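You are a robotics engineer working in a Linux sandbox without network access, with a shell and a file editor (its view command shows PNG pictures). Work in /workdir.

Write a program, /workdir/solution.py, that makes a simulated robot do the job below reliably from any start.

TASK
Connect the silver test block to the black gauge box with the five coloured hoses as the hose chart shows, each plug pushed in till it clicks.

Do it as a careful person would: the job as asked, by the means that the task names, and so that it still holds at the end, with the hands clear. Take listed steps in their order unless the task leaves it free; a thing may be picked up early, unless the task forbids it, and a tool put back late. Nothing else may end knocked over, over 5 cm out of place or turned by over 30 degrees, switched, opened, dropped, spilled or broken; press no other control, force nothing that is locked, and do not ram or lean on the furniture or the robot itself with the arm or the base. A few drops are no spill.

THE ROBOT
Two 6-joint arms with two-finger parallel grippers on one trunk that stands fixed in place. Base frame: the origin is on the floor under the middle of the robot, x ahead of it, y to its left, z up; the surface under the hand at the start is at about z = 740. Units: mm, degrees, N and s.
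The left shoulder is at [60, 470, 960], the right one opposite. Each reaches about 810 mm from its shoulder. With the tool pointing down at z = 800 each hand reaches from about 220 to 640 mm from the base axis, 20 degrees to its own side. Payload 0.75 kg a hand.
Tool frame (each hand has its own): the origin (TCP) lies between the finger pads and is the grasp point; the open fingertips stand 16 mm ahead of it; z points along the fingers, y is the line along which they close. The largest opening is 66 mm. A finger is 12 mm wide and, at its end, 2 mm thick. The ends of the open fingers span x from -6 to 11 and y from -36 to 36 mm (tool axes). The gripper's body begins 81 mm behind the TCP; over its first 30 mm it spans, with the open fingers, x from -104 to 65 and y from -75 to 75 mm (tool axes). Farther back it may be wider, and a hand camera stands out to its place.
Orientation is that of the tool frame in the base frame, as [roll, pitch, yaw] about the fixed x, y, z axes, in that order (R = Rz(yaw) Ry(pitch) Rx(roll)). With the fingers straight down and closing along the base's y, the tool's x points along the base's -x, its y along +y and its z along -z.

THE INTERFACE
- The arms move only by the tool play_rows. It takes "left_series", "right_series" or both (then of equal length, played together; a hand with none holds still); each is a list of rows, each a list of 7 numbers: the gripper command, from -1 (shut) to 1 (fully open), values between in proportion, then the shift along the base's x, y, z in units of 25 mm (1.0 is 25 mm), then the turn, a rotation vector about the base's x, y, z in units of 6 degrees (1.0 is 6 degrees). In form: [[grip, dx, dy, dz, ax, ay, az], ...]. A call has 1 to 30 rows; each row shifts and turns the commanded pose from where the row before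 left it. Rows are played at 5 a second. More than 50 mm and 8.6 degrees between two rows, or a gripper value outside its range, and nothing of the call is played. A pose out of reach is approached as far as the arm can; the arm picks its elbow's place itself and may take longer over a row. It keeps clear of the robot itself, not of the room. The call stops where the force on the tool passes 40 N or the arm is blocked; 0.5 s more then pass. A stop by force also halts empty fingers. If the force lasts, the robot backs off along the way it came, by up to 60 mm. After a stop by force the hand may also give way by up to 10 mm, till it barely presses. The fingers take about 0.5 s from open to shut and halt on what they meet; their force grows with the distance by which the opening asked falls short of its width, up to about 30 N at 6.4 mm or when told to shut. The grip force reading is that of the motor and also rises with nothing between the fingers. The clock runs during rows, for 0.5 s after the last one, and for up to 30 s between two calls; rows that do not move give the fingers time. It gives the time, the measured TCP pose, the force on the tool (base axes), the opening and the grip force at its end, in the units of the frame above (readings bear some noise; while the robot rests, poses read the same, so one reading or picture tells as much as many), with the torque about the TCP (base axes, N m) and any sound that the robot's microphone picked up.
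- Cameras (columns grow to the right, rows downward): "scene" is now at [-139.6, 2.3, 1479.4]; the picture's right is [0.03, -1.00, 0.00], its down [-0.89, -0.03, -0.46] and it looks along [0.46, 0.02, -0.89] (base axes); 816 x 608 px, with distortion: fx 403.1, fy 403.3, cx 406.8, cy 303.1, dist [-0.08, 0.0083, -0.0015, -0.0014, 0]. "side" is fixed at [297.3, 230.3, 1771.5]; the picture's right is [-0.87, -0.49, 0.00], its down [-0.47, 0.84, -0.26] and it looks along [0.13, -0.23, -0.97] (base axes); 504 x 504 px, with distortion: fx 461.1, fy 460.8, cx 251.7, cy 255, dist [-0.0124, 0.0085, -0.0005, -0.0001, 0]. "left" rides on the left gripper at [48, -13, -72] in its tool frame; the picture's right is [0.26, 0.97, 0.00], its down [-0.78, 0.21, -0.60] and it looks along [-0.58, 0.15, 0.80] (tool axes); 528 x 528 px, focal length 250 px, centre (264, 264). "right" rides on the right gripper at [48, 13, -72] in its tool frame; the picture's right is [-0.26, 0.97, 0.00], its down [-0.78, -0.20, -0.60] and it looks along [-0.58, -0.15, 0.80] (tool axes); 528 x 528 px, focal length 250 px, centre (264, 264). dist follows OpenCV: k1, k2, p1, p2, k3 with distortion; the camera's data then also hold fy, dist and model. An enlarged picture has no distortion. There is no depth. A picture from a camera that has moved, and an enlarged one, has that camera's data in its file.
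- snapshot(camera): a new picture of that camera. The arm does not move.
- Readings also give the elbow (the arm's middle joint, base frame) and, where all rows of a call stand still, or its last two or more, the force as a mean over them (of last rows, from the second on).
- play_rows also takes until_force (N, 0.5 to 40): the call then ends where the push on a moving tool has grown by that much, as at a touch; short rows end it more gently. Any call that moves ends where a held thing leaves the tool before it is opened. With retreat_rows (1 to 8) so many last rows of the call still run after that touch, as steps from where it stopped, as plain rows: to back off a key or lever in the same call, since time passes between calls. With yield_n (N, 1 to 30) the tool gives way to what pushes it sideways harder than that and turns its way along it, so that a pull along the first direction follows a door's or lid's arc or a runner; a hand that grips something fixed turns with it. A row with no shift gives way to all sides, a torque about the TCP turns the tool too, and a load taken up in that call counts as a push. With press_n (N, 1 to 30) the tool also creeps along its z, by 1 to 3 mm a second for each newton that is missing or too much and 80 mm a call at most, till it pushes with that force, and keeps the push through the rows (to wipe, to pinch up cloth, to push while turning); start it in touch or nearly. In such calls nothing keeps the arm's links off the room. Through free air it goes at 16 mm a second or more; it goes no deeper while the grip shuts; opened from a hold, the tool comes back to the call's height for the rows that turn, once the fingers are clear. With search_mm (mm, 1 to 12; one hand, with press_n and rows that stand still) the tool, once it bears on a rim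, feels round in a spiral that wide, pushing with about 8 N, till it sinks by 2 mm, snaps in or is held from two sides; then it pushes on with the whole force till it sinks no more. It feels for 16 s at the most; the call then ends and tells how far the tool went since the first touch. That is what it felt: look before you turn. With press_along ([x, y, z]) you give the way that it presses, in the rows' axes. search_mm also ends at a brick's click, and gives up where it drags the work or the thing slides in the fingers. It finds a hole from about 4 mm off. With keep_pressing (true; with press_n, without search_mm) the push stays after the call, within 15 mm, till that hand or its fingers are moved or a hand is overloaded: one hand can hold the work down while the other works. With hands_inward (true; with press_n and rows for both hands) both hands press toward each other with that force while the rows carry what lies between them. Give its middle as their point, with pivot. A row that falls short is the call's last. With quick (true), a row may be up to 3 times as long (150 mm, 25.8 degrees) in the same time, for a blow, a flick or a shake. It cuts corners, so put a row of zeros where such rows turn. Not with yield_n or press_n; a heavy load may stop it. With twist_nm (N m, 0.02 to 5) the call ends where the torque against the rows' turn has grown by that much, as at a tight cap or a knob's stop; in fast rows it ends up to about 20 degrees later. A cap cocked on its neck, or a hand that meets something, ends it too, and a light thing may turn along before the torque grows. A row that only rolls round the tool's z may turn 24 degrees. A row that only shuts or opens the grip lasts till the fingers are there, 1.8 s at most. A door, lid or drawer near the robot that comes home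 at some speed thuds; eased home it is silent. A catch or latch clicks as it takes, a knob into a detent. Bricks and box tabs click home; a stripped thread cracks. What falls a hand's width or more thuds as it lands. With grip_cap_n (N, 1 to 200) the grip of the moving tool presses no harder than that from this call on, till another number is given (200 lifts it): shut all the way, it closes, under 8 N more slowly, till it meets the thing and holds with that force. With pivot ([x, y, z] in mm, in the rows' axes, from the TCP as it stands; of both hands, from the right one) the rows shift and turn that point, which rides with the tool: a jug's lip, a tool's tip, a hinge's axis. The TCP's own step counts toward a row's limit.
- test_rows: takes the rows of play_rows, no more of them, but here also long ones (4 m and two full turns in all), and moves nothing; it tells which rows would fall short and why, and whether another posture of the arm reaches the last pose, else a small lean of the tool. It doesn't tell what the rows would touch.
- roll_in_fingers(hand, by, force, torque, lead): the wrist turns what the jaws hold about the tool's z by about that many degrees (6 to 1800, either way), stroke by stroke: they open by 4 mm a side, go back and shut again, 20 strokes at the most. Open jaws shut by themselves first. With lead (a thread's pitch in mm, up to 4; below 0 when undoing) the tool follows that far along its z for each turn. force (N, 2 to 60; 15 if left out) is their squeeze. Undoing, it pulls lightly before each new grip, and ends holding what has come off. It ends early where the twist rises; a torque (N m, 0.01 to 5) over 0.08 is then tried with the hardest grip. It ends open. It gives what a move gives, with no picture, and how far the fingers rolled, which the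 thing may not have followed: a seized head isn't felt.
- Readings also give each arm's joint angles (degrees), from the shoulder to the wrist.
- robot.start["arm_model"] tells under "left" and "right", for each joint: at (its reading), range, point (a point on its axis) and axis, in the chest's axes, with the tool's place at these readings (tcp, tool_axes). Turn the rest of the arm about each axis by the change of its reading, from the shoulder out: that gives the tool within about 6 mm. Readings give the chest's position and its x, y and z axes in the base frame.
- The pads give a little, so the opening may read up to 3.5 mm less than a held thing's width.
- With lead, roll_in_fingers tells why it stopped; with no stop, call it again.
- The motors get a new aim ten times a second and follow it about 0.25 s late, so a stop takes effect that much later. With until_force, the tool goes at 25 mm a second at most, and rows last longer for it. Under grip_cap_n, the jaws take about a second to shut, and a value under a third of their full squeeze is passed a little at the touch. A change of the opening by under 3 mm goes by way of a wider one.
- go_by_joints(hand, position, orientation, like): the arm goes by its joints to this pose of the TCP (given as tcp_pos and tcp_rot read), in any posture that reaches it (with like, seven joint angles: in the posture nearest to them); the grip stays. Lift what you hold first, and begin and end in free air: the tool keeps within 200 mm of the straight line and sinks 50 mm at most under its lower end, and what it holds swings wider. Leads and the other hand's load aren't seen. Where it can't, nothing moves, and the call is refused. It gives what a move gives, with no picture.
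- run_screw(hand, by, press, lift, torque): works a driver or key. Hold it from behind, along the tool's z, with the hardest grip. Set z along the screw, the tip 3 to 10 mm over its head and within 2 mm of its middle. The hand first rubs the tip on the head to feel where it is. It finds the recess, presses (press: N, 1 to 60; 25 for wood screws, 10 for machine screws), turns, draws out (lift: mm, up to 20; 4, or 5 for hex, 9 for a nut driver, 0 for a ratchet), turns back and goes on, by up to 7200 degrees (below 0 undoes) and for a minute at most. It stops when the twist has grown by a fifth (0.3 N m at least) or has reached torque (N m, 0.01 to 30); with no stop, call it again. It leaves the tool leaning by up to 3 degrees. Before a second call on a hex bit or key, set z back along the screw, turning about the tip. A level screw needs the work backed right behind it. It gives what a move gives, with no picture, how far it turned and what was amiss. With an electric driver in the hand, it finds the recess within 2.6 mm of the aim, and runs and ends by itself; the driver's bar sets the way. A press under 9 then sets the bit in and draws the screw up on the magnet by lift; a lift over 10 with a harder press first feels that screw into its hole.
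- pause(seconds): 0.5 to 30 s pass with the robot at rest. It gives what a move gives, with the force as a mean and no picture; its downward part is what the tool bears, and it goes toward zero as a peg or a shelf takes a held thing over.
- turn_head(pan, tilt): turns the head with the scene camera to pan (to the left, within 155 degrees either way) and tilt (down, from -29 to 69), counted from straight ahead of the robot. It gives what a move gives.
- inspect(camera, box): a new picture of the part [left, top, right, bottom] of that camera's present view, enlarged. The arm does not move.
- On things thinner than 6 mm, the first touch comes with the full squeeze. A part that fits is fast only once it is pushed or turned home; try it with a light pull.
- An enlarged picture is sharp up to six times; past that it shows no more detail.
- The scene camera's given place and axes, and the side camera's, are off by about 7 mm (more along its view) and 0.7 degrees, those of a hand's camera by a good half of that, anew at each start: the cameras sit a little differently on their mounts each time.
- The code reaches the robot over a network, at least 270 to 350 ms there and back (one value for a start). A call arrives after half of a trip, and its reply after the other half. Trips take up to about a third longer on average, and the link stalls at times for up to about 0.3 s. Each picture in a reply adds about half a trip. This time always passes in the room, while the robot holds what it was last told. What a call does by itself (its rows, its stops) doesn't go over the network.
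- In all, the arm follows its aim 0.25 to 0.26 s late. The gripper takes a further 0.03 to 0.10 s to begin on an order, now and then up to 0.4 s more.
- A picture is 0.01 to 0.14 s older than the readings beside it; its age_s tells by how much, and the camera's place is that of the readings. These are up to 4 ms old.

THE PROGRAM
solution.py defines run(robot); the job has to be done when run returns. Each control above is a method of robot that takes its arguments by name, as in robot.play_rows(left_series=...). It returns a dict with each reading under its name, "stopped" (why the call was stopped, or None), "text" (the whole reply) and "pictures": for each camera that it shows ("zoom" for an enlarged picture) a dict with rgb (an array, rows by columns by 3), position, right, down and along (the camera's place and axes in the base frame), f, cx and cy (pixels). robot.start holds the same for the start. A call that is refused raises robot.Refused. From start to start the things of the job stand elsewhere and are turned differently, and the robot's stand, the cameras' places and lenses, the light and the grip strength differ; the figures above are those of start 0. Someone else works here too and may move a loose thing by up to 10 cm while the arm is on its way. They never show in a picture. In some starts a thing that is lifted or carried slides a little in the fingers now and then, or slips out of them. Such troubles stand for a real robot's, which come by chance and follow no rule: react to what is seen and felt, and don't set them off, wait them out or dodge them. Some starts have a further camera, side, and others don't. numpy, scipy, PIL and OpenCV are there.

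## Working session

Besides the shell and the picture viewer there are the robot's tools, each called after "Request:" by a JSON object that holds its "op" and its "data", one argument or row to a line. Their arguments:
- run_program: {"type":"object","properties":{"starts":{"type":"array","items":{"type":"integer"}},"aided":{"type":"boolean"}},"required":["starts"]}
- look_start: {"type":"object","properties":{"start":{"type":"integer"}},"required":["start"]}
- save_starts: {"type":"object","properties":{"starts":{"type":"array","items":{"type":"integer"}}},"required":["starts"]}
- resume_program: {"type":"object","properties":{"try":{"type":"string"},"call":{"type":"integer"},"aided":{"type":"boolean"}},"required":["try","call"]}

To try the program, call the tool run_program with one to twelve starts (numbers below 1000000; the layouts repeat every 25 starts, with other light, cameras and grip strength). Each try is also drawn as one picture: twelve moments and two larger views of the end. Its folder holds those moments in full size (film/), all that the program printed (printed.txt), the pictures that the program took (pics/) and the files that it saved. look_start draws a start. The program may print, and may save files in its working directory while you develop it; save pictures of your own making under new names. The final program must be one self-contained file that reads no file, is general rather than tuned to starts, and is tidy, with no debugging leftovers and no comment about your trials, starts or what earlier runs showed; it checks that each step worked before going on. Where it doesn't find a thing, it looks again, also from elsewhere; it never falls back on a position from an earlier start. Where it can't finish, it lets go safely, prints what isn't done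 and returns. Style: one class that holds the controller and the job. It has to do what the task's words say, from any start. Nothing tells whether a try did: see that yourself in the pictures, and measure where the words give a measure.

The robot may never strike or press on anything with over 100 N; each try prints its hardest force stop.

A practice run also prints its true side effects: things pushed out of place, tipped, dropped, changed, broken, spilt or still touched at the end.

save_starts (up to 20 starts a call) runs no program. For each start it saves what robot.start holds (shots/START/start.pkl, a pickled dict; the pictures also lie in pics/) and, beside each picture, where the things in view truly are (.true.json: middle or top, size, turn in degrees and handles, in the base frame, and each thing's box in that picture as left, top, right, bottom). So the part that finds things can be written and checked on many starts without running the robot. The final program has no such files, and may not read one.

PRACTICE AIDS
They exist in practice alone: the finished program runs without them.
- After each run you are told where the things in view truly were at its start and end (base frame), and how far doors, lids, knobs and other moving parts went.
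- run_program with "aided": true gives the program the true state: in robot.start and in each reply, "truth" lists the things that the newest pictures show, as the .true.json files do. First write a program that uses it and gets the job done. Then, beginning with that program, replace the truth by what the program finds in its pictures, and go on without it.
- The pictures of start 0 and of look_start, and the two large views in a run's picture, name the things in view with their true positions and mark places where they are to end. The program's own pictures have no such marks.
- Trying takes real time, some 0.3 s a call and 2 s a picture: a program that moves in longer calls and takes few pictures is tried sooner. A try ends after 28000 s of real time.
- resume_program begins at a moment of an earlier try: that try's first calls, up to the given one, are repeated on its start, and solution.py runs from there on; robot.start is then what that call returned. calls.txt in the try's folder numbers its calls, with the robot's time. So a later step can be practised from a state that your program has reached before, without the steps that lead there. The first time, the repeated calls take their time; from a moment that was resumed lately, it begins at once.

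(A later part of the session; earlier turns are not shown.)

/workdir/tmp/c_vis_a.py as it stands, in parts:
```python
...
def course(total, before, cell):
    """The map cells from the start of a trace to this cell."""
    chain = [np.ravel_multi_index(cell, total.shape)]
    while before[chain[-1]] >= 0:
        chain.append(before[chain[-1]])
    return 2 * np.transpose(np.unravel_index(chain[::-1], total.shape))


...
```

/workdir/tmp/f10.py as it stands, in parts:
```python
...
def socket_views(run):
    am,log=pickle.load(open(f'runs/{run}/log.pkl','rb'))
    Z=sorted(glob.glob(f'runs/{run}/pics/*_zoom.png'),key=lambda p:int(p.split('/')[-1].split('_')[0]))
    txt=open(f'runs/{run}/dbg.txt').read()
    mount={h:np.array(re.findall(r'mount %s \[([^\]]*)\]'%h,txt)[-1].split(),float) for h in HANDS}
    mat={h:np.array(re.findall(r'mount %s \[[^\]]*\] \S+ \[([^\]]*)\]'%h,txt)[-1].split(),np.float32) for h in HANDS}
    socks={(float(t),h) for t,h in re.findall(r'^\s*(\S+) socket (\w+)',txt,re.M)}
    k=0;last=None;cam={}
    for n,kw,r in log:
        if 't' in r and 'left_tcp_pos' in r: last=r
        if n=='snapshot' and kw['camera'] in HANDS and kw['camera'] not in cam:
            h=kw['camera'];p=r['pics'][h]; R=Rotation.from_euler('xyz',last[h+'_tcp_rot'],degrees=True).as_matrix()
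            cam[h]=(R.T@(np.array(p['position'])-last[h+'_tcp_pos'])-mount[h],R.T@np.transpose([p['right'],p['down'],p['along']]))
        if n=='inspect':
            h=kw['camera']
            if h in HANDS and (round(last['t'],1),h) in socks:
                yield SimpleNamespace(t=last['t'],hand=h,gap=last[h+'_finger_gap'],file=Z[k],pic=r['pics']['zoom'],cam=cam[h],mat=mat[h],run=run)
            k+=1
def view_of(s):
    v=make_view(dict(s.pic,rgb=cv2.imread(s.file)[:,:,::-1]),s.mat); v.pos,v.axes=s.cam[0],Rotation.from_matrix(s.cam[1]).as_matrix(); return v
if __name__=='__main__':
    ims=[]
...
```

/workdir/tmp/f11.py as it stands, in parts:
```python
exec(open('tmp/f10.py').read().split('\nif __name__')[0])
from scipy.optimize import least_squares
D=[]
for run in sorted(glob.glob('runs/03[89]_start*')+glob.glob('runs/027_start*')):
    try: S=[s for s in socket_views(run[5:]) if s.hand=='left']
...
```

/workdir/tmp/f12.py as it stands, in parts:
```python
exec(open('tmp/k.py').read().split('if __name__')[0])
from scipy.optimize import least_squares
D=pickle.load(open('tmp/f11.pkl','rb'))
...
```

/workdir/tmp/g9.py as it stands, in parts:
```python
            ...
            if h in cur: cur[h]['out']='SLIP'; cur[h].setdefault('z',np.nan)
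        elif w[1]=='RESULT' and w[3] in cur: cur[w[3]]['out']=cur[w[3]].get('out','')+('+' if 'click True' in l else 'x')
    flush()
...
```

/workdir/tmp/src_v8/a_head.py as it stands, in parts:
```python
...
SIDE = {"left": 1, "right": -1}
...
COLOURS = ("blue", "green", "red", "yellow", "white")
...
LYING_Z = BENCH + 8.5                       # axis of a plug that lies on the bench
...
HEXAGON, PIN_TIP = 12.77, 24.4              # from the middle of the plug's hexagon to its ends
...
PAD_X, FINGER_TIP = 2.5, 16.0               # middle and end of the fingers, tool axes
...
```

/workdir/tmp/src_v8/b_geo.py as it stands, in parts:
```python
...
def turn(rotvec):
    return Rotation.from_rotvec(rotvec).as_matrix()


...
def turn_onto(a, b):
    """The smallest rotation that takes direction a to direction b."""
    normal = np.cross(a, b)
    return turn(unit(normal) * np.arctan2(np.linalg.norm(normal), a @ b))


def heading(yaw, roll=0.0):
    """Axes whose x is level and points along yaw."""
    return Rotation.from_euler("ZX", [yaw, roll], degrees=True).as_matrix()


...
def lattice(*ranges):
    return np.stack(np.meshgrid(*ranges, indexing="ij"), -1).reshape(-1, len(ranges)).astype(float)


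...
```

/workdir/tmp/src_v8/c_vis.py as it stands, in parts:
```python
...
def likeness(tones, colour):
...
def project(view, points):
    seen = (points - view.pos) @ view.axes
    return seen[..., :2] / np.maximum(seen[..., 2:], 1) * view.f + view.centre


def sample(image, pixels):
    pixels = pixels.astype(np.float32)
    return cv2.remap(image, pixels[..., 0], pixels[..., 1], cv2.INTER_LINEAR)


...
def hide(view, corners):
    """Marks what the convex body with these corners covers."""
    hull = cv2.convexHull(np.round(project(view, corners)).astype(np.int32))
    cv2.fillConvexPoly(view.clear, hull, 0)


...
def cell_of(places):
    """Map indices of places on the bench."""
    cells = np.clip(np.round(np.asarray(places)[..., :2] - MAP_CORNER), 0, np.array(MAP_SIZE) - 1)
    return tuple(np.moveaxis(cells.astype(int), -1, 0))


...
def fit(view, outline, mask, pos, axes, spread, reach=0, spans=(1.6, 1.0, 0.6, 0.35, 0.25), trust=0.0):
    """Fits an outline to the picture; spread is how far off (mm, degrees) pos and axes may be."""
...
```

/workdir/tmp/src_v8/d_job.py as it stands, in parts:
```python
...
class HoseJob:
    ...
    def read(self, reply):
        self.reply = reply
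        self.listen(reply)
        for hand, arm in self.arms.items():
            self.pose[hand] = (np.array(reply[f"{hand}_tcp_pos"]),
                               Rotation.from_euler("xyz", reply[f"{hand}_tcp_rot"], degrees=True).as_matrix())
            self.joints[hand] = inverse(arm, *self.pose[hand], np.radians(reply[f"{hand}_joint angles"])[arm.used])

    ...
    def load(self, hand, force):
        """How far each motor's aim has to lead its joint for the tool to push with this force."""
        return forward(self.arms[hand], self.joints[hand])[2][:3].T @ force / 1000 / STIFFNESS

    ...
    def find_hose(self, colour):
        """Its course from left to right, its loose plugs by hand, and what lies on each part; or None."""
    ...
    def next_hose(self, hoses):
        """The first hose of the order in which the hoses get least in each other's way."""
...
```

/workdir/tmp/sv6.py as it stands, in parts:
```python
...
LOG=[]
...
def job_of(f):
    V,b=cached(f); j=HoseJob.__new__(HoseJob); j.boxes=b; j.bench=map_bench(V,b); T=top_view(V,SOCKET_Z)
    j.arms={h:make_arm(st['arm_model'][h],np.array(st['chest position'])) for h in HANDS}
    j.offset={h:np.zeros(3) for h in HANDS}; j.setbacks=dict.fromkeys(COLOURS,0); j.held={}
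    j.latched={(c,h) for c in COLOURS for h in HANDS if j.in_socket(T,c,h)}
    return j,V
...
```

```bash
cd /workdir && cat >> tmp/f12.py <<'EOF'
print()
for p in ([0.2,0.10,0.2,0.12,0],[0.2,0.095,0.2,0.115,0],[0.2,0.10,0.2,0.11,0],[0.2,0.11,0.2,0.11,0],[0.2,0.10,0.2,0.10,0]):
    I=res(np.array(p),True)
    for side in (-1,1):
        a=np.array([(i[2],i[3]) for i in I if i[1]==side])
        print(np.round(p,3),side,[(lo,np.round(np.percentile(a[(a[:,0]>=lo)&(a[:,0]<lo+3),1],[10,50,90]),1).tolist()) for lo in (-19,-16,-13,-10) if ((a[:,0]>=lo)&(a[:,0]<lo+3)).any()])
EOF
python3 tmp/f12.py | tail -10
cat > tmp/f13.py <<'EOF'
# replay the socket fits of each insertion with other masks; compare with where the plug clicked
exec(open('tmp/f10.py').read().split('\nif __name__')[0])
def fp(slope):
    def finger_points(opening, side):
        return np.array([[x, side * y, FINGER_TIP - up] for up in range(0, 71, 7)
                     for x in np.linspace(-3.5 - 0.38 * up, 8.5 + 0.21 * up, 3)
                     for y in (opening / 2 + 0.2 + slope * up, opening / 2 + 2.5 + 0.4 * up)])
    return finger_points
def arr(s): return np.array(s.split(),float)
def insertions(run):
    V={(round(s.t,1),s.hand):s for s in socket_views(run)}
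    box={};cur=[];held={}
    for l in open(f'runs/{run}/dbg.txt'):
        w=l.split(); B=re.findall(r'\[([^\]]*)\]',l)
        if len(w)<3: continue
        if w[1]=='box': box[w[2]]=heading(float(l.split(']')[1].split()[0]))
        if w[1]=='held':
            pitch,yaw=float(w[w.index('pitch')+1]),float(w[w.index('yaw')+1]); z=np.sin(np.radians(pitch)); y=np.radians(yaw)
            x=np.array([-np.sqrt(1-z*z-y*y),y,z]); held[w[2]]=(arr(B[0]),turn_onto(np.array([-1.,0,0]),x)@np.diag([-1.,1,-1]))
        if w[1]=='socket':
            cur.append(SimpleNamespace(s=V.get((float(w[0]),w[2])),hand=w[2],plug=held[w[2]],box=box[w[2]],at=None))
        if w[1]=='at': cur[-1].at=arr(B[0]); cur[-1].guess=arr(B[0])-arr(B[1]); cur[-1].skew=turn(np.radians(arr(B[2])))
        if w[1]=='RESULT':
            c=cur[-3:]; cur=[]
            if 'click True' in l and len(c)==3 and all(k.s for k in c) and c[0].at is not None and c[1].at is not None: yield c,arr(B[-1])
def replay(c,views,finger_points):
    guess=c[0].guess; skew=c[0].skew
    for k,v,(spread,reach) in zip(c,views,((10,16),(3,4),(1.2,0))):
        v.clear=np.ones_like(v.clear)
        for side in (1,-1): hide(v,finger_points(k.s.gap,side))
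        for length, radius in ((13.0, 8.7), (PIN_TIP, 3.2)):
            hide(v, np.array([heading(0, roll) @ [x, 0, radius] for x in (0, length) for roll in range(0, 360, 30)]) @ k.plug[1].T + k.plug[0])
        p=k.s.pic; axes=Rotation.from_matrix(np.transpose([p['right'],p['down'],p['along']])).as_matrix()@v.axes.T
        pos=np.array(p['position'])-axes@np.array([48,-13*SIDE[k.hand],-72.]); 
        if not hasattr(k,'pos0'): k.pos0=pos
        ta=axes@skew
        f=fit(v,socket_outline,likeness(v.tones,'brass'),(guess-pos)@ta,ta.T@k.box,[spread]*3+[min(spread/2,4)]*3,reach)
        if f.quality<0.3 or f.shown<0.25: continue
        ta=k.box@f.axes.T; skew=axes.T@ta; guess=pos+ta@f.pos
        tip=pos+ta@(k.plug[0]+PIN_TIP*k.plug[1][:,0])
        rel=(guess-tip)@k.box+(pos-c[0].pos0)@k.box
    return rel
if __name__=='__main__':
    out=[]
    for run in sorted(glob.glob('runs/03[89]_start*'))[int(sys.argv[1])::2]:
        for c,res in insertions(run[5:]):
            views=[view_of(k.s) for k in c]
            r=[replay(c,views,fp(s)) for s in (0.05,0.09,0.105,0.12)]
            out.append((run[5:],c[0].hand,c[0].s.t,c[0].s.cam[0][1],[res+r[0]-x for x in r]))
    pickle.dump(out,open(f'tmp/f13_{sys.argv[1]}.pkl','wb'))
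EOF
(python3 tmp/f13.py 0 & python3 tmp/f13.py 1; wait); cat > tmp/f14.py <<'EOF'
import pickle,numpy as np
np.set_printoptions(precision=2,suppress=True,linewidth=200)
O=pickle.load(open('tmp/f13_0.pkl','rb'))+pickle.load(open('tmp/f13_1.pkl','rb'))
A=np.array([o[4] for o in O]); s=np.array([1 if o[1]=='left' else -1 for o in O]); A[...,1]*=s[:,None]; far=np.array([abs(o[3])>14.5 for o in O])
print(len(O),far.sum())
for m,n in ((far,'far'),(~far,'near')):
  for i in range(A.shape[1]): print(n,i,'median',np.median(A[m,i],0),'sd',A[m,i].std(0),'p5',np.percentile(A[m,i],5,0),'p95',np.percentile(A[m,i],95,0))
for o in O:
    if o[4][0][0]<8.3 or abs(o[4][0][1])>1.3: print(o[0],o[1],o[2],round(o[3],1),*o[4])
EOF
python3 tmp/f14.py
```

```text
[0.2  0.1  0.2  0.12 0.  ] -1 [(-19, [-3.9, -2.0, 1.2]), (-16, [-1.5, -0.7, 0.3]), (-13, [-0.9, 0.5, 3.5]), (-10, [1.0, 1.2, 1.7])]
[0.2  0.1  0.2  0.12 0.  ] 1 [(-19, [1.8, 2.4, 2.5]), (-16, [1.3, 1.6, 1.9]), (-13, [1.0, 1.7, 2.4]), (-10, [1.2, 1.3, 3.2])]
[0.2  0.1  0.2  0.12 0.  ] -1 [(-19, [-3.7, -1.7, 1.4]), (-16, [-1.3, -0.4, 0.5]), (-13, [-0.6, 0.7, 3.7]), (-10, [1.2, 1.5, 2.0])]
[0.2  0.1  0.2  0.12 0.  ] 1 [(-19, [1.9, 2.5, 2.7]), (-16, [1.5, 1.7, 2.1]), (-13, [1.3, 1.9, 2.5]), (-10, [1.4, 1.5, 3.3])]
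[0.2  0.1  0.2  0.11 0.  ] -1 [(-19, [-3.9, -2.0, 1.2]), (-16, [-1.5, -0.7, 0.3]), (-13, [-0.9, 0.5, 3.5]), (-10, [1.0, 1.2, 1.7])]
[0.2  0.1  0.2  0.11 0.  ] 1 [(-19, [1.8, 2.4, 2.5]), (-16, [1.3, 1.6, 1.9]), (-13, [1.0, 1.7, 2.4]), (-10, [1.2, 1.3, 3.2])]
[0.2  0.11 0.2  0.11 0.  ] -1 [(-19, [-4.4, -2.4, 0.9]), (-16, [-2.0, -1.1, -0.1]), (-13, [-1.3, -0.0, 3.1]), (-10, [0.5, 0.8, 1.3])]
[0.2  0.11 0.2  0.11 0.  ] 1 [(-19, [1.5, 2.0, 2.1]), (-16, [1.0, 1.3, 1.6]), (-13, [0.7, 1.3, 2.0]), (-10, [0.8, 0.9, 2.9])]
[0.2 0.1 0.2 0.1 0. ] -1 [(-19, [-3.7, -2.0, 1.2]), (-16, [-1.3, -0.7, 0.3]), (-13, [-0.9, 0.5, 3.5]), (-10, [1.0, 1.2, 1.7])]
[0.2 0.1 0.2 0.1 0. ] 1 [(-19, [1.8, 2.4, 2.5]), (-16, [1.3, 1.6, 1.9]), (-13, [1.0, 1.7, 2.4]), (-10, [1.2, 1.3, 3.2])]
231 48
far 0 median [ 9.97 -0.21  0.06] sd [1.47 0.73 0.46] p5 [ 6.88 -1.85 -0.74] p95 [11.53  0.35  0.7 ]
far 1 median [10.66 -0.09 -0.38] sd [1.18 0.66 0.62] p5 [ 8.71 -1.52 -1.38] p95 [12.04  0.42  0.41]
far 2 median [10.53 -0.09 -0.36] sd [1.19 0.65 0.61] p5 [ 8.72 -1.45 -1.46] p95 [12.06  0.42  0.39]
far 3 median [10.48 -0.1  -0.36] sd [1.22 0.66 0.62] p5 [ 8.72 -1.48 -1.46] p95 [12.45  0.41  0.45]
near 0 median [11.12  0.11  0.06] sd [0.86 0.42 0.52] p5 [10.01 -0.64 -0.63] p95 [12.35  0.82  0.84]
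near 1 median [11.11  0.06  0.07] sd [0.88 0.41 0.55] p5 [ 9.78 -0.6  -0.68] p95 [12.25  0.79  0.86]
near 2 median [11.05  0.06  0.1 ] sd [0.88 0.41 0.56] p5 [ 9.76 -0.61 -0.68] p95 [12.25  0.76  0.88]
near 3 median [11.05  0.06  0.08] sd [0.88 0.41 0.56] p5 [ 9.75 -0.6  -0.7 ] p95 [12.25  0.76  0.88]
038_start10 left 62.9 -16.2 [ 7.52 -1.93  0.92] [10.19 -0.74 -0.57] [10.17 -0.74 -0.56] [10.19 -0.74 -0.57]
038_start10 right 91.3 15.5 [ 7.06  0.34 -0.23] [10.7  -0.17 -1.87] [10.48 -0.12 -1.77] [10.48 -0.12 -1.76]
038_start10 left 257.7 -16.2 [ 8.2  -1.46  0.25] [ 8.57 -1.41  0.04] [ 8.57 -1.41  0.04] [ 8.56 -1.41  0.04]
038_start10 left 616.7 -16.2 [ 6.18 -2.15  0.27] [ 6.81 -2.01 -0.12] [ 6.81 -2.01 -0.11] [ 6.81 -2.01 -0.11]
038_start17 right 269.0 16.5 [8.77 1.46 0.1 ] [10.68  1.49 -0.88] [ 9.47  1.46 -0.23] [ 9.41  1.46 -0.2 ]
038_start4 right 321.6 13.9 [12.58 -1.83  0.32] [12.33 -1.67  0.52] [12.33 -1.67  0.52] [12.33 -1.67  0.52]
039_start18 left 549.6 -15.9 [12.25  1.52  0.9 ] [11.86  1.37  0.89] [11.58  1.38  1.  ] [11.56  1.38  1.01]
039_start2 right 93.9 17.3 [5.75 1.19 0.4 ] [ 8.54  0.56 -0.24] [ 8.48  0.56 -0.22] [ 8.48  0.56 -0.22]
039_start4 right 190.9 13.7 [16.9  -2.    3.66] [16.76 -1.95  3.72] [16.74 -1.95  3.74] [16.73 -1.95  3.74]
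039_start10 left 61.4 -16.3 [ 6.79 -2.02  0.5 ] [ 9.49 -0.75 -1.05] [ 9.55 -0.75 -1.08] [ 9.54 -0.75 -1.08]
039_start10 left 433.9 -16.3 [ 7.31 -1.58  0.58] [ 9.38 -0.64 -0.61] [ 9.38 -0.64 -0.61] [ 9.38 -0.64 -0.61]
039_start10 left 646.2 -16.3 [ 8.79 -1.69  0.09] [ 9.31 -1.53 -0.2 ] [ 9.31 -1.53 -0.2 ] [ 9.31 -1.53 -0.21]
```

```bash
cd /workdir && cat > tmp/f15.py <<'EOF'
import glob,re,numpy as np
np.set_printoptions(precision=2,suppress=True,linewidth=200)
R=[]
for f in sorted(glob.glob('runs/03[89]_start*/dbg.txt')):
    G=[];S=[]
    for l in open(f):
        w=l.split(); B=re.findall(r'\[([^\]]*)\]',l)
        if len(w)>2 and w[1]=='glide': G.append(np.array(B[1].split(),float))
        if len(w)>2 and w[1]=='lined': g=G[-3:]; S=[]
        if len(w)>2 and w[1]=='slide': S.append((float(w[3]),np.array(B[0].split(),float)))
        if 'RESULT' in l: R.append((f[5:-8],w[0],w[3],g,S,np.array(B[-1].split(),float),'click True' in l))
e=np.array([r[3][-1][0] for r in R]); print(len(R),np.percentile(e,[1,5,25,50,75,95]))
for r in sorted(R,key=lambda r:r[3][-1][0])[:22]: print(*r[:3],np.array([g[0] for g in r[3]]),r[3][-1][1:],'slide',np.array([s[1][0] for s in r[4]]),'F',r[4][-1][0],r[5],r[6])
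print('high F:')
for r in R:
    if r[4][-1][0]>4.5 and r[3][-1][0]>-1.2: print(*r[:3],'slide',np.array([s[1][0] for s in r[4]]),'F',r[4][-1][0],r[5],r[6])
EOF
python3 tmp/f15.py
```

```text
238 [-2.75 -1.14 -0.5  -0.09  0.28  0.67]
039_start10 323.7 left [-0.85 -2.55 -4.  ] [-0.98 -0.8 ] slide [-4.83 -4.53 -4.36 -4.24 -3.68  2.78] F 6.9 [ 3.18 -2.4  -1.39] False
038_start10 612.1 left [-0.05 -1.94 -2.98] [-1.28 -0.57] slide [-3.99 -3.75 -3.67 -3.56 -3.55 -3.22] F 7.6 [-3.3  -2.31 -1.44] False
039_start10 297.7 left [-0.35 -2.02 -2.83] [-1.31 -0.46] slide [-3.85 -3.66  1.06  1.66  2.52  3.23  3.61] F 6.1 [ 3.69 -1.76 -1.5 ] False
039_start24 641.2 right [-0.2   1.49 -2.61] [-2.92 -4.56] slide [0.22 0.84 1.91 2.71 4.43 5.28 5.77 6.7  7.8 ] F 6.0 [10.83  0.66 -0.44] True
039_start10 83.3 left [ 0.4  -1.37 -2.42] [-1.42 -0.02] slide [-3.15 -3.18 -2.97 -2.75  2.83  5.24  6.37] F 5.8 [ 6.79 -2.02  0.5 ] True
038_start10 85.0 left [ 0.05 -1.49 -2.13] [-1.88  0.29] slide [-3.   -2.78 -2.6   2.07  3.39  6.12  7.53] F 4.9 [ 7.52 -1.93  0.92] True
038_start4 347.4 right [ 0.27  0.1  -1.97] [-2.34 -4.67] slide [-0.18  1.5   3.01  4.03  6.06  6.13] F 1.4 [12.58 -1.83  0.32] True
039_start10 429.2 left [ 0.41 -0.8  -1.74] [-0.91 -0.27] slide [-2.53 -2.34 -2.03  1.92  2.93  3.43  4.08] F 6.2 [ 4.19 -1.24 -0.03] False
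038_start10 113.4 right [-0.23 -1.56 -1.66] [ 0.37 -0.05] slide [-2.63 -2.4   1.03  2.41  3.31  3.87  6.75] F 5.5 [ 7.06  0.34 -0.23] True
039_start10 456.1 left [ 0.07 -0.71 -1.36] [-0.63  0.24] slide [-2.08 -1.39 -1.27  2.81  3.63  4.53  7.07] F 5.7 [ 7.31 -1.58  0.58] True
039_start19 223.6 right [ 0.28  1.47 -1.34] [-0.04 -0.57] slide [-0.94  1.55  1.75  2.77  4.87  5.85  6.34  6.72] F 4.7 [13.23 -0.99  1.03] True
038_start4 183.1 right [ 0.53 -0.88 -1.25] [ 0.49 -0.19] slide [-2.1  -1.68 -1.37 -1.28 -1.    4.09] F 7.0 [4.35 0.18 0.81] False
038_start18 496.4 right [ 0.23  0.26 -1.12] [-0.64 -0.96] slide [ 0.42  1.34  1.98  3.37  5.16  5.26  5.92  7.13 10.57] F 5.8 [10.3  -0.05  0.31] True
038_start10 452.2 right [ 0.57  0.27 -1.06] [-0.84 -0.91] slide [-1.16 -0.75 -0.02  2.11  2.5   2.73  3.13  3.85] F 7.1 [3.96 0.66 0.26] False
039_start23 332.9 left [-0.88 -0.61 -1.04] [-0.01 -0.99] slide [0.12 1.82 2.89 4.91 5.87 6.35 6.94] F 3.0 [10.04  0.12  0.37] True
039_start14 226.5 left [ 0.96  0.17 -1.02] [-0.14 -0.22] slide [-0.1   0.47  1.66  3.94  4.45  5.5   5.97  6.84  9.85] F 5.9 [10.07 -0.38  0.58] True
038_start10 640.0 left [ 0.07 -0.9  -1.  ] [-1.75  0.63] slide [-0.73  0.53  1.38  2.01  2.55  3.08  3.46  6.05] F 6.9 [ 6.18 -2.15  0.27] True
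038_start12 583.8 left [-0.01  0.1  -0.98] [ 1.03 -0.51] slide [0.42 1.13 2.67 3.55 4.34 5.44 6.62 7.57] F 4.6 [11.33  0.12 -0.21] True
039_start1 240.3 left [ 0.05  0.21 -0.97] [ 0.28 -0.04] slide [ 0.6   2.15  2.82  4.59  4.88  6.02  6.41  8.73 11.32] F 5.0 [11.3  -0.67 -0.09] True
039_start3 347.1 right [ 0.28  0.18 -0.95] [ 0.19 -0.51] slide [0.48 0.85 2.17 3.39 5.5  5.8  6.81 7.79] F 4.6 [11.52 -0.17  0.44] True
038_start12 225.5 right [-0.04 -0.11 -0.93] [-0.59 -0.34] slide [-0.47 -0.31 -0.18 -0.08  0.11  0.23] F 6.4 [-0.29  1.   -0.73] False
038_start18 119.9 left [-0.25 -0.33 -0.91] [-0.46  0.06] slide [-0.82  1.88  3.03  3.83  4.15  4.97  6.4   8.93] F 5.1 [ 8.77  0.21 -0.01] True
high F:
038_start10 182.3 right slide [-0.04  0.41  1.84  3.68  4.08  4.56  5.54  6.04] F 6.6 [ 9.25  0.05 -0.12] True
038_start10 211.1 left slide [0.17 0.68 1.37 3.12 4.09 5.3  5.5  8.51] F 5.9 [ 8.71 -0.47 -0.26] True
038_start10 281.9 left slide [-1.22 -1.24  2.33  2.9   3.42  4.22  4.74] F 6.1 [ 8.2  -1.46  0.25] True
038_start10 312.5 right slide [-0.45  1.16  2.17  3.67  4.09  4.87  5.5   6.49  9.55] F 6.7 [ 9.77  0.17 -0.45] True
038_start10 452.2 right slide [-1.16 -0.75 -0.02  2.11  2.5   2.73  3.13  3.85] F 7.1 [3.96 0.66 0.26] False
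038_start10 482.6 right slide [0.29 0.99 1.94 2.75 4.07 5.76 6.13 6.39] F 5.3 [10.76 -0.34  0.4 ] True
038_start10 512.9 left slide [ 0.14  1.41  3.7   4.02  5.16  5.84  6.12  7.68 10.1 ] F 6.1 [10.09 -0.22 -0.52] True
038_start10 585.0 right slide [0.11 0.98 3.29 3.59 4.2  5.01 5.75 6.36 8.08] F 6.6 [10.04  0.07 -0.1 ] True
038_start10 640.0 left slide [-0.73  0.53  1.38  2.01  2.55  3.08  3.46  6.05] F 6.9 [ 6.18 -2.15  0.27] True
038_start12 119.1 right slide [0.75 1.02 3.49 4.84 5.73 6.2  6.33] F 4.6 [11.15 -0.05 -0.02] True
038_start12 197.1 left slide [1.02 1.45 3.   4.64 5.04 6.01 6.5  6.95] F 5.2 [11.18  0.   -0.71] True
038_start12 225.5 right slide [-0.47 -0.31 -0.18 -0.08  0.11  0.23] F 6.4 [-0.29  1.   -0.73] False
038_start12 255.5 right slide [-0.4   1.45  2.15  4.02  4.67  5.25  6.17  6.49] F 5.6 [10.8  -0.21  0.78] True
038_start12 331.7 right slide [-1.3   1.42  2.63  3.09  4.26  4.57  5.24  8.73] F 6.4 [ 8.77 -0.27  0.7 ] True
038_start12 466.6 left slide [ 0.89  1.92  2.77  3.18  5.18  6.    6.72  7.96 10.26] F 6.2 [10.38  0.36 -0.78] True
038_start12 550.8 right slide [0.35 0.93 1.93 2.87 4.97 5.45 6.27 6.96 7.35] F 6.0 [11.46 -0.89  0.61] True
038_start12 583.8 left slide [0.42 1.13 2.67 3.55 4.34 5.44 6.62 7.57] F 4.6 [11.33  0.12 -0.21] True
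038_start13 122.9 left slide [0.11 0.97 2.54 3.47 4.58 5.99 6.29 6.48] F 6.0 [10.6  -0.08  0.  ] True
038_start13 205.7 right slide [0.28 1.06 2.26 4.18 5.27 5.68 6.17 7.45 9.48] F 6.1 [11.37  0.25 -0.4 ] True
038_start13 277.9 left slide [0.75 1.06 2.63 3.16 5.25 6.25 6.71 7.55] F 5.6 [12.35 -0.09  0.85] True
038_start13 537.2 right slide [-0.01  0.18  1.53  2.87  3.84  4.66  5.83  6.4   7.07] F 6.3 [11.12  0.55  0.23] True
038_start13 569.0 left slide [ 0.38  1.74  3.29  4.48  5.3   5.81  6.58  8.14 10.66] F 5.4 [10.42 -0.22  0.29] True
038_start13 680.6 right slide [0.56 1.6  2.47 3.   5.14 5.96 6.28 6.52] F 5.3 [11.4   0.84 -0.18] True
038_start13 758.4 right slide [0.41 0.55 1.23 2.71 3.   5.18 6.08 6.55 7.06] F 6.8 [11.23  0.69 -0.15] True
038_start13 789.9 left slide [0.85 1.99 2.9  4.9  5.6  6.19 6.93 7.39] F 4.8 [11.23  0.38  0.34] True
038_start14 82.3 left slide [0.8  1.66 2.91 4.54 5.38 6.44 7.4  7.61] F 4.7 [11.29 -0.14 -0.19] True
038_start14 114.6 right slide [-0.01  0.96  1.65  3.46  4.38  5.74  6.3   6.49] F 5.3 [11.03  0.75  1.63] True
038_start14 184.4 right slide [0.14 1.   2.18 2.96 3.97 4.69 6.03 6.32 6.92] F 6.5 [10.34  0.16 -0.44] True
038_start14 217.7 left slide [-0.19  0.75  1.52  2.54  4.    4.79  5.69  6.42  7.08] F 6.5 [10.46  0.21  0.85] True
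038_start14 289.2 left slide [-0.3   1.77  2.86  3.79  5.52  6.12  6.51  7.31] F 4.9 [11.58  0.26 -0.22] True
038_start14 320.9 right slide [-0.04  0.94  1.5   2.71  3.87  5.26  5.52  6.64  7.03] F 6.0 [ 9.97  0.23 -0.1 ] True
038_start14 434.5 right slide [-0.12  0.82  2.14  2.56  4.87  5.37  6.31  7.1   8.79] F 6.9 [10.23  0.64 -0.68] True
038_start14 466.3 left slide [0.26 0.92 3.16 5.08 6.   6.28 7.23 7.55] F 5.1 [11.55  0.3   0.04] True
038_start14 543.9 left slide [0.32 1.05 2.34 3.08 5.04 5.61 6.22 7.04 7.49] F 6.9 [10.38  0.62  0.65] True
038_start14 575.6 right slide [0.51 1.18 1.79 3.88 5.15 5.44 5.64 6.42 7.02] F 6.8 [10.82  0.84 -0.45] True
038_start17 87.3 left slide [0.61 1.59 2.99 4.57 5.33 5.71 6.53 7.11] F 5.6 [11.11  0.23 -0.28] True
038_start17 190.7 right slide [ 0.41  0.8   2.11  4.15  5.24  6.1   6.9   8.71 10.95] F 5.6 [11.14  0.93 -0.75] True
038_start17 222.3 left slide [0.63 1.99 2.65 4.65 5.17 5.75 6.37 6.65] F 5.0 [ 9.89  0.37 -0.11] True
038_start17 293.7 right slide [-0.48  1.53  2.41  3.62  4.91  5.72  6.69  8.72] F 4.8 [8.77 1.46 0.1 ] True
038_start17 325.5 left slide [ 0.44  1.72  2.68  3.72  4.92  5.82  6.91  8.63 10.62] F 4.7 [10.53  0.69 -0.44] True
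038_start17 397.5 left slide [1.07 1.35 2.55 3.68 5.06 5.36 5.95 6.86 9.39] F 6.6 [ 9.59  0.44 -0.38] True
038_start17 429.1 right slide [-0.77  0.41  2.29  3.31  3.5   3.79  4.81  6.23  8.62] F 6.3 [8.54 1.01 0.45] True
038_start17 504.2 right slide [1.14 2.32 4.04 4.65 5.72 6.21 7.   7.5 ] F 5.3 [11.09  0.46 -0.04] True
038_start18 89.8 right slide [0.88 1.86 2.43 4.57 5.25 5.47 6.07 6.37 7.96] F 7.1 [10.39 -0.03  0.19] True
038_start18 119.9 left slide [-0.82  1.88  3.03  3.83  4.15  4.97  6.4   8.93] F 5.1 [ 8.77  0.21 -0.01] True
038_start18 225.3 left slide [0.61 2.45 3.66 4.67 4.79 4.89 5.37 6.13] F 6.0 [10.22 -1.18 -1.6 ] True
038_start18 362.6 left slide [0.63 1.79 3.46 4.32 5.06 5.94 6.65 8.57 9.6 ] F 5.3 [ 9.65 -0.49 -0.41] True
038_start18 395.1 right slide [0.13 0.63 1.95 2.93 4.44 4.95 6.44 6.84] F 6.0 [11.35 -0.04  0.2 ] True
038_start18 496.4 right slide [ 0.42  1.34  1.98  3.37  5.16  5.26  5.92  7.13 10.57] F 5.8 [10.3  -0.05  0.31] True
038_start19 317.0 right slide [0.28 1.84 3.   4.89 5.95 6.46 7.56 7.98] F 4.6 [11.78 -0.26  0.23] True
038_start19 394.3 left slide [0.86 2.24 2.83 3.3  4.96 6.06 6.84 7.54] F 4.8 [10.62  0.48  0.15] True
038_start19 427.7 right slide [0.25 1.67 2.47 3.32 5.17 6.17 6.94 7.49] F 5.3 [10.96  0.18  0.02] True
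038_start3 117.5 right slide [0.97 1.85 3.34 5.04 5.83 6.48 7.51 7.81] F 4.7 [10.92 -0.03  0.84] True
038_start3 189.8 left slide [1.01 1.59 2.96 3.74 5.38 6.38 7.18 8.56] F 4.7 [11.94  0.5  -0.04] True
038_start3 221.1 right slide [ 0.    0.19  2.27  3.08  4.41  5.78  6.2   6.68 10.34] F 6.5 [10.57  0.13  0.19] True
038_start3 325.1 right slide [ 0.39  1.51  2.91  4.54  5.28  6.29  7.68 10.04] F 4.7 [10.13  0.01  0.52] True
038_start3 432.6 right slide [0.5  1.56 2.28 3.53 5.06 5.65 6.44 6.77] F 5.6 [11.35 -0.12  0.82] True
038_start4 244.4 left slide [0.52 1.1  2.56 3.03 5.47 6.27 6.92 7.22] F 5.1 [10.79 -0.21 -0.35] True
038_start4 449.8 left slide [0.39 2.14 2.92 5.02 5.48 6.17 7.1  7.58] F 4.7 [10.41  0.02 -0.17] True
038_start4 554.1 right slide [0.35 0.71 0.7  4.11 4.51 5.72 6.13 7.14] F 6.7 [10.77  0.08  0.13] True
038_start50 82.6 right slide [ 1.13  2.01  2.8   3.78  5.38  6.07  6.6   9.04 10.59] F 5.2 [10.7   0.56 -0.13] True
038_start50 112.8 left slide [0.28 1.24 2.22 4.12 4.9  5.39 5.78 8.05] F 6.0 [10.02 -0.21  0.14] True
038_start50 181.4 right slide [1.34 2.75 3.24 5.17 5.54 6.44 7.17 9.5 ] F 4.9 [11.12 -0.42  0.42] True
038_start50 281.7 left slide [0.55 1.74 2.84 4.65 5.25 5.96 6.35 7.02 9.49] F 6.0 [9.69 0.25 0.13] True
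038_start50 509.4 left slide [0.83 2.08 2.7  3.53 5.64 6.45 7.21 7.63] F 4.9 [11.72  0.13  0.04] True
038_start6 91.5 right slide [0.33 1.11 2.53 3.89 4.28 5.43 5.93 6.73 8.86] F 6.7 [10.8   0.16  0.54] True
038_start6 194.9 right slide [0.79 1.57 2.25 3.07 5.45 5.74 7.04 7.52] F 5.0 [11.16 -0.44  0.41] True
038_start6 299.4 right slide [1.1  1.48 3.07 5.52 5.98 6.59 7.56 7.86] F 4.8 [11.77 -0.6   0.52] True
038_start6 403.5 left slide [0.49 1.56 3.08 4.99 5.88 6.24 7.24 7.66] F 4.7 [10.9  -0.06 -0.28] True
038_start6 435.9 right slide [0.79 0.99 2.83 4.17 4.87 5.74 6.14 6.94 9.16] F 6.3 [11.19 -0.17 -0.37] True
038_start8 303.8 right slide [0.98 1.87 2.84 4.21 4.62 6.2  7.3  7.8 ] F 5.1 [10.86  0.1   0.38] True
038_start8 539.7 right slide [0.3  1.59 4.17 5.45 5.93 6.22 6.91 8.21] F 5.4 [ 9.93 -0.26  0.46] True
038_start8 644.9 right slide [0.54 1.8  2.58 4.37 5.14 6.11 6.5  7.09] F 5.6 [ 9.75 -0.13 -0.02] True
039_start1 99.8 right slide [0.85 1.7  2.48 4.92 5.3  5.9  6.78 7.46] F 5.4 [10.42 -0.17  0.22] True
039_start1 166.4 left slide [0.18 1.52 2.31 4.39 5.31 5.92 6.72 7.21] F 4.6 [10.81 -0.28 -0.22] True
039_start1 240.3 left slide [ 0.6   2.15  2.82  4.59  4.88  6.02  6.41  8.73 11.32] F 5.0 [11.3  -0.67 -0.09] True
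039_start1 272.4 right slide [0.69 1.9  3.19 4.76 5.78 6.27 6.98 7.73] F 4.6 [11.14 -0.18 -0.3 ] True
039_start1 357.6 right slide [0.69 1.59 2.19 4.23 5.28 6.11 6.52 7.11] F 5.8 [11.27  0.07 -0.08] True
039_start1 390.8 left slide [0.48 2.07 3.72 4.45 5.54 6.3  7.25 8.18] F 4.7 [11.65 -0.09  0.2 ] True
039_start1 463.5 left slide [ 0.44  1.73  3.11  3.44  4.93  6.21  6.63  8.6  11.04] F 5.2 [11.03 -0.35  0.08] True
039_start1 495.6 right slide [0.83 1.93 2.9  3.31 5.68 5.96 6.86 7.89] F 5.1 [11.09 -0.42 -0.63] True
039_start10 113.9 right slide [0.38 1.22 2.39 4.   4.94 5.55 6.98 8.41] F 4.8 [10.23  0.19  0.06] True
039_start10 192.4 right slide [0.38 0.99 2.07 3.62 4.12 5.4  5.9  6.27 9.56] F 7.3 [ 9.88  0.18 -0.43] True
039_start10 221.5 left slide [ 0.51  1.4   3.24  4.45  5.22  6.    7.53 10.23] F 4.9 [10.15 -0.5   0.28] True
039_start10 358.4 right slide [-0.79 -0.29  0.36  2.77  3.38  4.42  4.83  7.03] F 6.4 [9.02 0.51 0.42] True
039_start10 567.7 right slide [-0.51  0.68  1.71  3.64  4.13  5.    5.29  5.97  7.87] F 6.8 [9.9  0.22 0.07] True
039_start10 640.0 right slide [0.55 1.55 3.43 4.4  4.82 5.23 6.22 8.78] F 5.9 [8.88 0.09 0.04] True
039_start10 670.6 left slide [-1.35  0.14  2.32  3.42  4.01  5.01  5.41  7.45  8.79] F 5.7 [ 8.79 -1.69  0.09] True
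039_start13 90.8 left slide [ 0.36  1.46  2.25  4.44  5.26  6.02  6.49  8.19 10.6 ] F 6.2 [10.47 -0.05  0.2 ] True
039_start13 195.6 right slide [0.88 1.98 3.08 3.72 5.72 6.14 6.92 7.68] F 5.0 [11.36  0.48 -0.39] True
039_start13 334.3 right slide [0.76 1.96 2.56 4.41 5.43 5.84 6.5  7.35 9.11] F 5.9 [11.47  0.09 -0.61] True
039_start13 460.2 right slide [-0.16  0.16  0.66  1.5   3.15  4.1   5.    5.51] F 6.3 [10.57 -0.03  0.08] True
039_start13 492.8 left slide [0.01 0.83 1.9  4.11 4.45 5.13 6.   8.43] F 6.0 [ 9.98 -0.43 -0.15] True
039_start13 600.7 right slide [0.1  1.13 1.62 2.56 4.57 5.07 5.91 6.62 7.19] F 6.8 [10.84  0.12  0.06] True
039_start14 86.1 left slide [ 1.14  1.76  2.94  5.    5.46  6.03  6.33  7.3  10.91] F 6.4 [11.13 -0.35 -0.1 ] True
039_start14 194.9 right slide [0.28 1.61 2.09 4.52 5.13 5.42 6.37 6.77] F 5.8 [10.    0.38 -0.55] True
039_start14 226.5 left slide [-0.1   0.47  1.66  3.94  4.45  5.5   5.97  6.84  9.85] F 5.9 [10.07 -0.38  0.58] True
039_start14 311.7 left slide [0.22 1.5  2.18 2.83 4.82 5.65 6.34 6.75] F 5.6 [11.19 -0.05  0.25] True
039_start14 392.6 right slide [0.47 1.26 1.65 2.94 4.72 5.51 6.33 6.85] F 4.9 [10.75 -0.08  0.65] True
039_start14 538.9 right slide [-0.12  1.27  2.35  4.14  4.45  5.14  5.84  6.24  8.23] F 6.9 [10.66  0.49 -0.19] True
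039_start14 569.4 left slide [0.55 1.42 3.02 4.86 5.5  6.06 6.61 7.21] F 6.4 [10.7   0.1   0.47] True
039_start14 640.7 right slide [0.45 1.49 2.25 4.3  4.69 5.39 6.05 6.74 9.86] F 6.2 [10.06  0.67 -0.65] True
039_start14 673.3 left slide [0.39 1.3  2.18 2.71 4.   5.52 5.86 6.27 7.36] F 6.9 [11.22  0.06 -0.23] True
039_start18 87.5 left slide [0.72 3.24 4.77 5.82 5.93 6.22 7.06 9.09] F 6.4 [ 9.39  0.09 -0.06] True
039_start18 119.2 right slide [-0.24  0.52  2.33  4.31  5.39  6.08  6.51  8.45 10.14] F 5.5 [10.19  0.1   0.15] True
039_start19 710.5 right slide [0.76 2.18 3.28 3.76 5.58 6.2  6.94 7.53] F 5.2 [12.29 -0.25 -0.22] True
039_start19 743.6 left slide [0.04 0.85 2.03 3.24 5.09 6.25 7.43 7.63] F 5.0 [11.25  0.35  0.36] True
039_start2 87.2 left slide [1.19 2.17 2.86 4.59 5.7  6.21 6.95 7.35] F 5.3 [11.51  0.07 -0.48] True
039_start2 117.1 right slide [-1.19  0.24  1.02  2.18  2.68  3.11  5.52] F 6.1 [5.75 1.19 0.4 ] True
039_start2 196.3 right slide [-1.09 -0.7   2.05  3.19  4.69  5.25  5.53  8.32] F 6.3 [9.82 0.18 0.22] True
039_start2 301.0 left slide [ 0.7   1.89  4.37  5.16  5.46  5.88  6.68  8.61 10.12] F 5.8 [10.11 -0.01  0.08] True
039_start2 333.0 right slide [0.18 1.2  2.1  4.21 5.07 5.47 6.19 6.6  9.55] F 6.4 [9.74 0.4  0.08] True
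039_start2 523.5 right slide [0.07 0.68 1.74 3.02 4.32 4.7  5.6  6.38 9.32] F 6.7 [ 9.53 -0.23 -0.09] True
039_start2 556.0 left slide [0.31 1.07 2.66 2.89 4.47 5.1  6.07 6.37 7.28] F 6.4 [10.56  0.19  0.06] True
039_start23 116.5 left slide [ 0.3   1.63  2.58  4.54  5.62  6.45  7.25 10.14] F 4.8 [10.12  0.34  0.41] True
039_start23 191.8 right slide [0.24 1.43 2.44 4.63 5.05 5.54 6.61 6.92] F 5.2 [10.29  0.24 -0.07] True
039_start23 300.6 right slide [-0.3   2.14  3.    3.4   5.29  5.7   6.36  6.6 ] F 5.1 [11.78 -0.21  0.15] True
039_start23 417.3 left slide [ 0.76  1.48  2.04  3.24  5.19  6.19  7.14  9.17 11.21] F 5.2 [11.2   0.42  0.26] True
039_start23 453.6 right slide [-1.34 -0.42 -0.08  2.78  3.19  4.79  5.5   5.96  6.87] F 7.2 [11.77 -0.19 -0.55] True
039_start23 566.3 right slide [-0.62  0.84  2.27  4.89  5.67  6.08  7.1   8.79  9.67] F 4.8 [11.59 -0.28 -0.53] True
039_start23 598.9 left slide [0.63 1.5  1.89 2.73 4.84 5.91 7.04 7.4 ] F 4.7 [11.35 -0.02 -0.3 ] True
039_start24 164.3 right slide [0.24 1.14 2.38 2.78 4.41 4.93 6.46 6.98] F 5.5 [11.06  0.62  0.17] True
039_start24 236.5 right slide [-0.03  0.86  2.26  2.45  4.79  5.07  6.44  6.92] F 5.8 [10.01  0.23 -0.28] True
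039_start3 133.8 left slide [-0.29  0.9   2.59  2.79  4.44  5.31  5.71  6.32] F 6.0 [10.42  0.19  0.23] True
039_start3 166.4 right slide [-0.45  2.09  3.83  4.7   5.29  5.98  6.48  8.86] F 6.0 [10.42 -0.01  0.94] True
039_start3 240.0 right slide [0.18 1.19 2.6  3.07 5.47 5.76 6.47 7.18] F 6.0 [10.02 -0.2   0.43] True
039_start3 273.5 left slide [1.   1.68 3.04 4.37 5.77 6.06 6.47 7.49 9.09] F 6.1 [11.44  0.35 -0.17] True
039_start3 347.1 right slide [0.48 0.85 2.17 3.39 5.5  5.8  6.81 7.79] F 4.6 [11.52 -0.17  0.44] True
039_start3 460.1 right slide [0.43 1.45 2.53 2.93 3.7  4.84 5.24 6.02] F 6.2 [12.06  0.06  1.66] True
039_start3 492.3 left slide [ 0.98  1.78  2.71  4.5   5.47  6.1   6.58  7.5  10.06] F 6.3 [10.24 -0.05  0.05] True
039_start3 600.2 right slide [ 0.15  2.24  2.63  4.87  5.34  6.15  6.83  8.67 11.24] F 5.3 [11.41 -0.11  0.37] True
039_start4 217.9 right slide [-0.27  1.04  1.51  3.09  3.29  4.31  4.64  5.14] F 6.6 [16.9  -2.    3.66] True
039_start4 248.8 left slide [ 0.39  1.37  2.72  4.95  5.6   5.91  6.4   8.71 10.42] F 5.4 [10.5   0.01 -0.29] True
039_start4 444.3 right slide [-0.25  0.04  1.06  1.24  1.84  6.18] F 6.0 [11.22 -0.82  1.21] True
039_start4 475.6 left slide [0.74 2.07 2.67 4.19 5.61 6.35 7.44 9.4 ] F 4.8 [10.21 -0.03  0.02] True
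039_start4 590.2 right slide [0.88 1.76 3.02 4.55 4.76 5.85 6.55 6.84] F 5.1 [11.26  0.09  0.17] True
039_start4 693.0 left slide [ 0.53  2.32  3.47  4.5   5.76  6.06  6.58  9.18 11.08] F 5.0 [11.1  -0.07  0.34] True
039_start6 121.3 right slide [1.2  2.57 3.13 4.36 5.54 5.9  6.83 7.13] F 5.4 [10.18  0.08  0.51] True
039_start6 228.1 right slide [0.61 1.68 2.75 4.02 5.05 5.65 6.35 6.81] F 5.0 [10.15 -0.29  0.35] True
039_start6 506.7 right slide [0.86 1.93 2.59 4.42 4.83 6.03 6.53 6.92] F 5.6 [11.02 -0.2   0.25] True
039_start6 585.6 right slide [0.42 1.4  2.26 3.64 4.72 5.22 5.91 6.68 8.31] F 6.5 [10.86  0.01  0.32] True
```

```bash
cd /workdir && cat tmp/sv6.py; cat tmp/sv3.py; cat tmp/sv2.py; ls tmp/sc | wc -l; ls tmp/sc | sed 's/_start.*//' | sort | uniq -c; cat tmp/ed.py
```

```text
exec(open('tmp/sv3.py').read())
exec(open('src/d_job.py').read())
LOG=[]
def note(*a): LOG.append(a)
st=pickle.load(open('shots/0/start.pkl','rb'))
def job_of(f):
    V,b=cached(f); j=HoseJob.__new__(HoseJob); j.boxes=b; j.bench=map_bench(V,b); T=top_view(V,SOCKET_Z)
    j.arms={h:make_arm(st['arm_model'][h],np.array(st['chest position'])) for h in HANDS}
    j.offset={h:np.zeros(3) for h in HANDS}; j.setbacks=dict.fromkeys(COLOURS,0); j.held={}
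    j.latched={(c,h) for c in COLOURS for h in HANDS if j.in_socket(T,c,h)}
    return j,V
if __name__=='__main__':
  for f in sorted(glob.glob('tmp/sc/'+sys.argv[1]))[int(sys.argv[2])::int(sys.argv[3])]:
    j,V=job_of(f); H={c:j.find_hose(c) for c in COLOURS if j.open_ends(c)}; H={c:h for c,h in H.items() if h}
    if not H: continue
    j.next_hose(H); line=f[11:-4]
    for c,h in H.items():
        line+=f' | {c[0]}{length_of(h.course):.0f}'+''.join('<'+u[0] for u in h.under if u in H)+''.join(f' {e[0].upper()}'+('?' if e not in h.plugs else ''.join('<'+u[0] for u in h.plugs[e].near)+("" if j.graspable(e,h.plugs[e],j.latched) else "#")) for e in j.open_ends(c) if e not in h.plugs or h.plugs[e].near or not j.graspable(e,h.plugs[e],j.latched))
    print(line,' => ',''.join(c[0] for c in LOG[-1][1]),'%.1f'%sum(LOG[-1][2]),flush=True)
exec(open('tmp/k.py').read())
def cached(f):
    V,boxes=pickle.load(open(f,'rb'))
    for v in V: v.rgb=v.rgb.astype('float32'); v.tones=v.tones.astype('float32'); v.clear=np.ones(v.rgb.shape[:2],np.float32)
    return V,boxes
# cache all surveys of runs: tones top view + boxes
exec(open('tmp/sv.py').read().split("if __name__")[0])
import os
os.makedirs('tmp/sc',exist_ok=True)
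for d in sorted(glob.glob(f'runs/{sys.argv[1]}_start*'))[int(sys.argv[2])::2]:
    run=d[5:]; mat=None
    for t,P in surveys(run):
        P=[load(p) for p in P]
        if len(P)<2: continue
        if mat is None: mat=mat_colour(P[1])
        V=[make_view(p,mat) for p in P]
        boxes={h:find_box(V,h) for h in HANDS}
        for v in V: v.rgb=v.rgb.astype('uint8'); v.tones=v.tones.astype('float16'); v.clear=None
        pickle.dump((V,boxes),open(f'tmp/sc/{run}_{t:04.0f}.pkl','wb'))
175
     65 024
    104 027
      6 033
def sub(path, old, new):
    s=open(path).read(); assert s.count(old)==1,(old,s.count(old)); open(path,'w').write(s.replace(old,new))
def cut(path, start, end, new):
    s=open(path).read(); i=s.index(start); j=s.index(end,i); open(path,'w').write(s[:i]+new+s[j:])
H,G,V,J,D='src/a_head.py','src/b_geo.py','src/c_vis.py','src/d_job.py','src/dev.py'
```

```bash
cd /workdir && (python3 tmp/sv2.py 039 0 & python3 tmp/sv2.py 039 1; wait) && cat > tmp/sv7.py <<'EOF'
exec(open('tmp/sv6.py').read().split("if __name__")[0])
seen=set()
for f in sorted(glob.glob('tmp/sc/0[23][479]_start*.pkl'))[int(sys.argv[1])::1]:
    run=f[7:-9]
    if run in seen: continue
    seen.add(run)
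    if len(seen)%2!=int(sys.argv[2]): continue
    j,V=job_of(f); H={c:j.find_hose(c) for c in COLOURS}; m=j.bench.maps; line=run
    for c,h in H.items():
        if not h: continue
        cells=cell_of(h.course[20:-20])
        for o in COLOURS:
            n=np.sum((m[o][cells]>0.5)&(m[c][cells]<0.4))
            if o!=c and n: line+=f' {c[0]}<{o[0]}:{n}'
        for e,p in h.plugs.items():
            if p.near: line+=f' ({c[0]}{e[0].upper()}~'+''.join(x[0] for x in p.near)+')'
    j.next_hose({c:h for c,h in H.items() if h})
    print(line,' => ',''.join(c[0] for c in LOG[-1][1]),flush=True)
EOF
(python3 tmp/sv7.py 0 0 > tmp/a0.txt & python3 tmp/sv7.py 0 1 > tmp/a1.txt; wait); cat tmp/a0.txt tmp/a1.txt | sort -t t -k3 -n
```

```text
024_start0  =>  rbywg
024_start1 g<w:1 (rL~w) y<b:5  =>  wrbyg
039_start1 y<b:5  =>  rbywg
024_start2 w<r:9  =>  yrwbg
039_start2 w<r:6  =>  yrwbg
024_start3  =>  yrwgb
039_start3  =>  yrwgb
024_start4 r<b:5 (yL~r)  =>  brywg
039_start4 r<b:5 (yL~r)  =>  brywg
024_start5  =>  ybrwg
024_start6  =>  yrbwg
039_start6  =>  yrbwg
024_start7 b<y:9 g<w:3 y<b:9  =>  rbywg
024_start8  =>  byrwg
024_start9 b<w:5 r<y:5 (rL~w) y<b:2 w<y:4  =>  wbyrg
024_start10 (bR~r) w<g:3  =>  ygrbw
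039_start10 (bR~r) w<g:3  =>  ygrbw
024_start11 b<r:6 b<w:3 (bL~r) r<b:3 (wR~b)  =>  yrwbg
027_start12 (gR~r)  =>  ywrbg
027_start13 (wR~r)  =>  rwybg
039_start13 (wR~r)  =>  rwybg
027_start14 b<w:9 g<r:2  =>  wbyrg
039_start14 b<w:9 g<r:2  =>  wbyrg
027_start15  =>  rwbyg
027_start16 r<w:25 w<g:4  =>  ygwrb
027_start17 b<r:6 (bR~r)  =>  yrbwg
027_start18 g<w:13 w<g:9 (wR~g)  =>  yrgwb
039_start18 g<w:13 w<g:7 (wR~g)  =>  yrgwb
039_start19  =>  wbyrg
027_start20 g<w:2 (wR~g)  =>  yrbgw
027_start21 (bR~y) g<w:1 y<b:3 (wR~r)  =>  rbywg
027_start22 b<y:4 r<b:3 y<b:15 y<r:1  =>  brywg
027_start23  =>  yrgbw
039_start23  =>  yrgbw
027_start24 b<y:7  =>  yrbwg
039_start24 b<y:6  =>  yrbwg
```

```bash
cd /workdir && cat > tmp/sv8.py <<'EOF'
exec(open('tmp/sv6.py').read().split("if __name__")[0])
ims=[]
for a in sys.argv[1:]:
    run,x,y=a.split(','); x,y=float(x),float(y)
    f=sorted(glob.glob(f'tmp/sc/{run}_*.pkl'))[0]; j,V=job_of(f)
    W=[SimpleNamespace(**{**vars(v),'tones':v.rgb}) for v in V]
    c=np.array([x-50,y-125]); S=5
    cells=lattice(np.arange(0,100,1/S)+c[0],np.arange(0,250,1/S)+c[1],[LYING_Z]).reshape(100*S,250*S,3)
    v=V[1 if y<0 else 0]; im=sample(v.rgb,project(v,cells)); im=np.clip(255*(im/255)**0.8,0,255).astype('uint8').copy()
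    for col in COLOURS:
        h=j.find_hose(col)
        for p in h.course[20:-20]:
            k=cell_of(p); bad=any(j.bench.maps[o][k]>0.5 for o in COLOURS if o!=col) and j.bench.maps[col][k]<0.4
            cv2.circle(im,tuple(((p-c)[::-1]*S).astype(int).tolist()),3 if bad else 1,dict(zip(COLOURS,[(0,0,255),(0,255,0),(255,0,0),(255,255,0),(0,0,0)]))[col],-1)
    ims.append(im[::-1,::-1,::-1])
cv2.imwrite('tmp/a.png',np.vstack(ims))
EOF
python3 tmp/sv8.py 039_start18,290,-350 027_start16,300,-50
```

```text
(no output)
```

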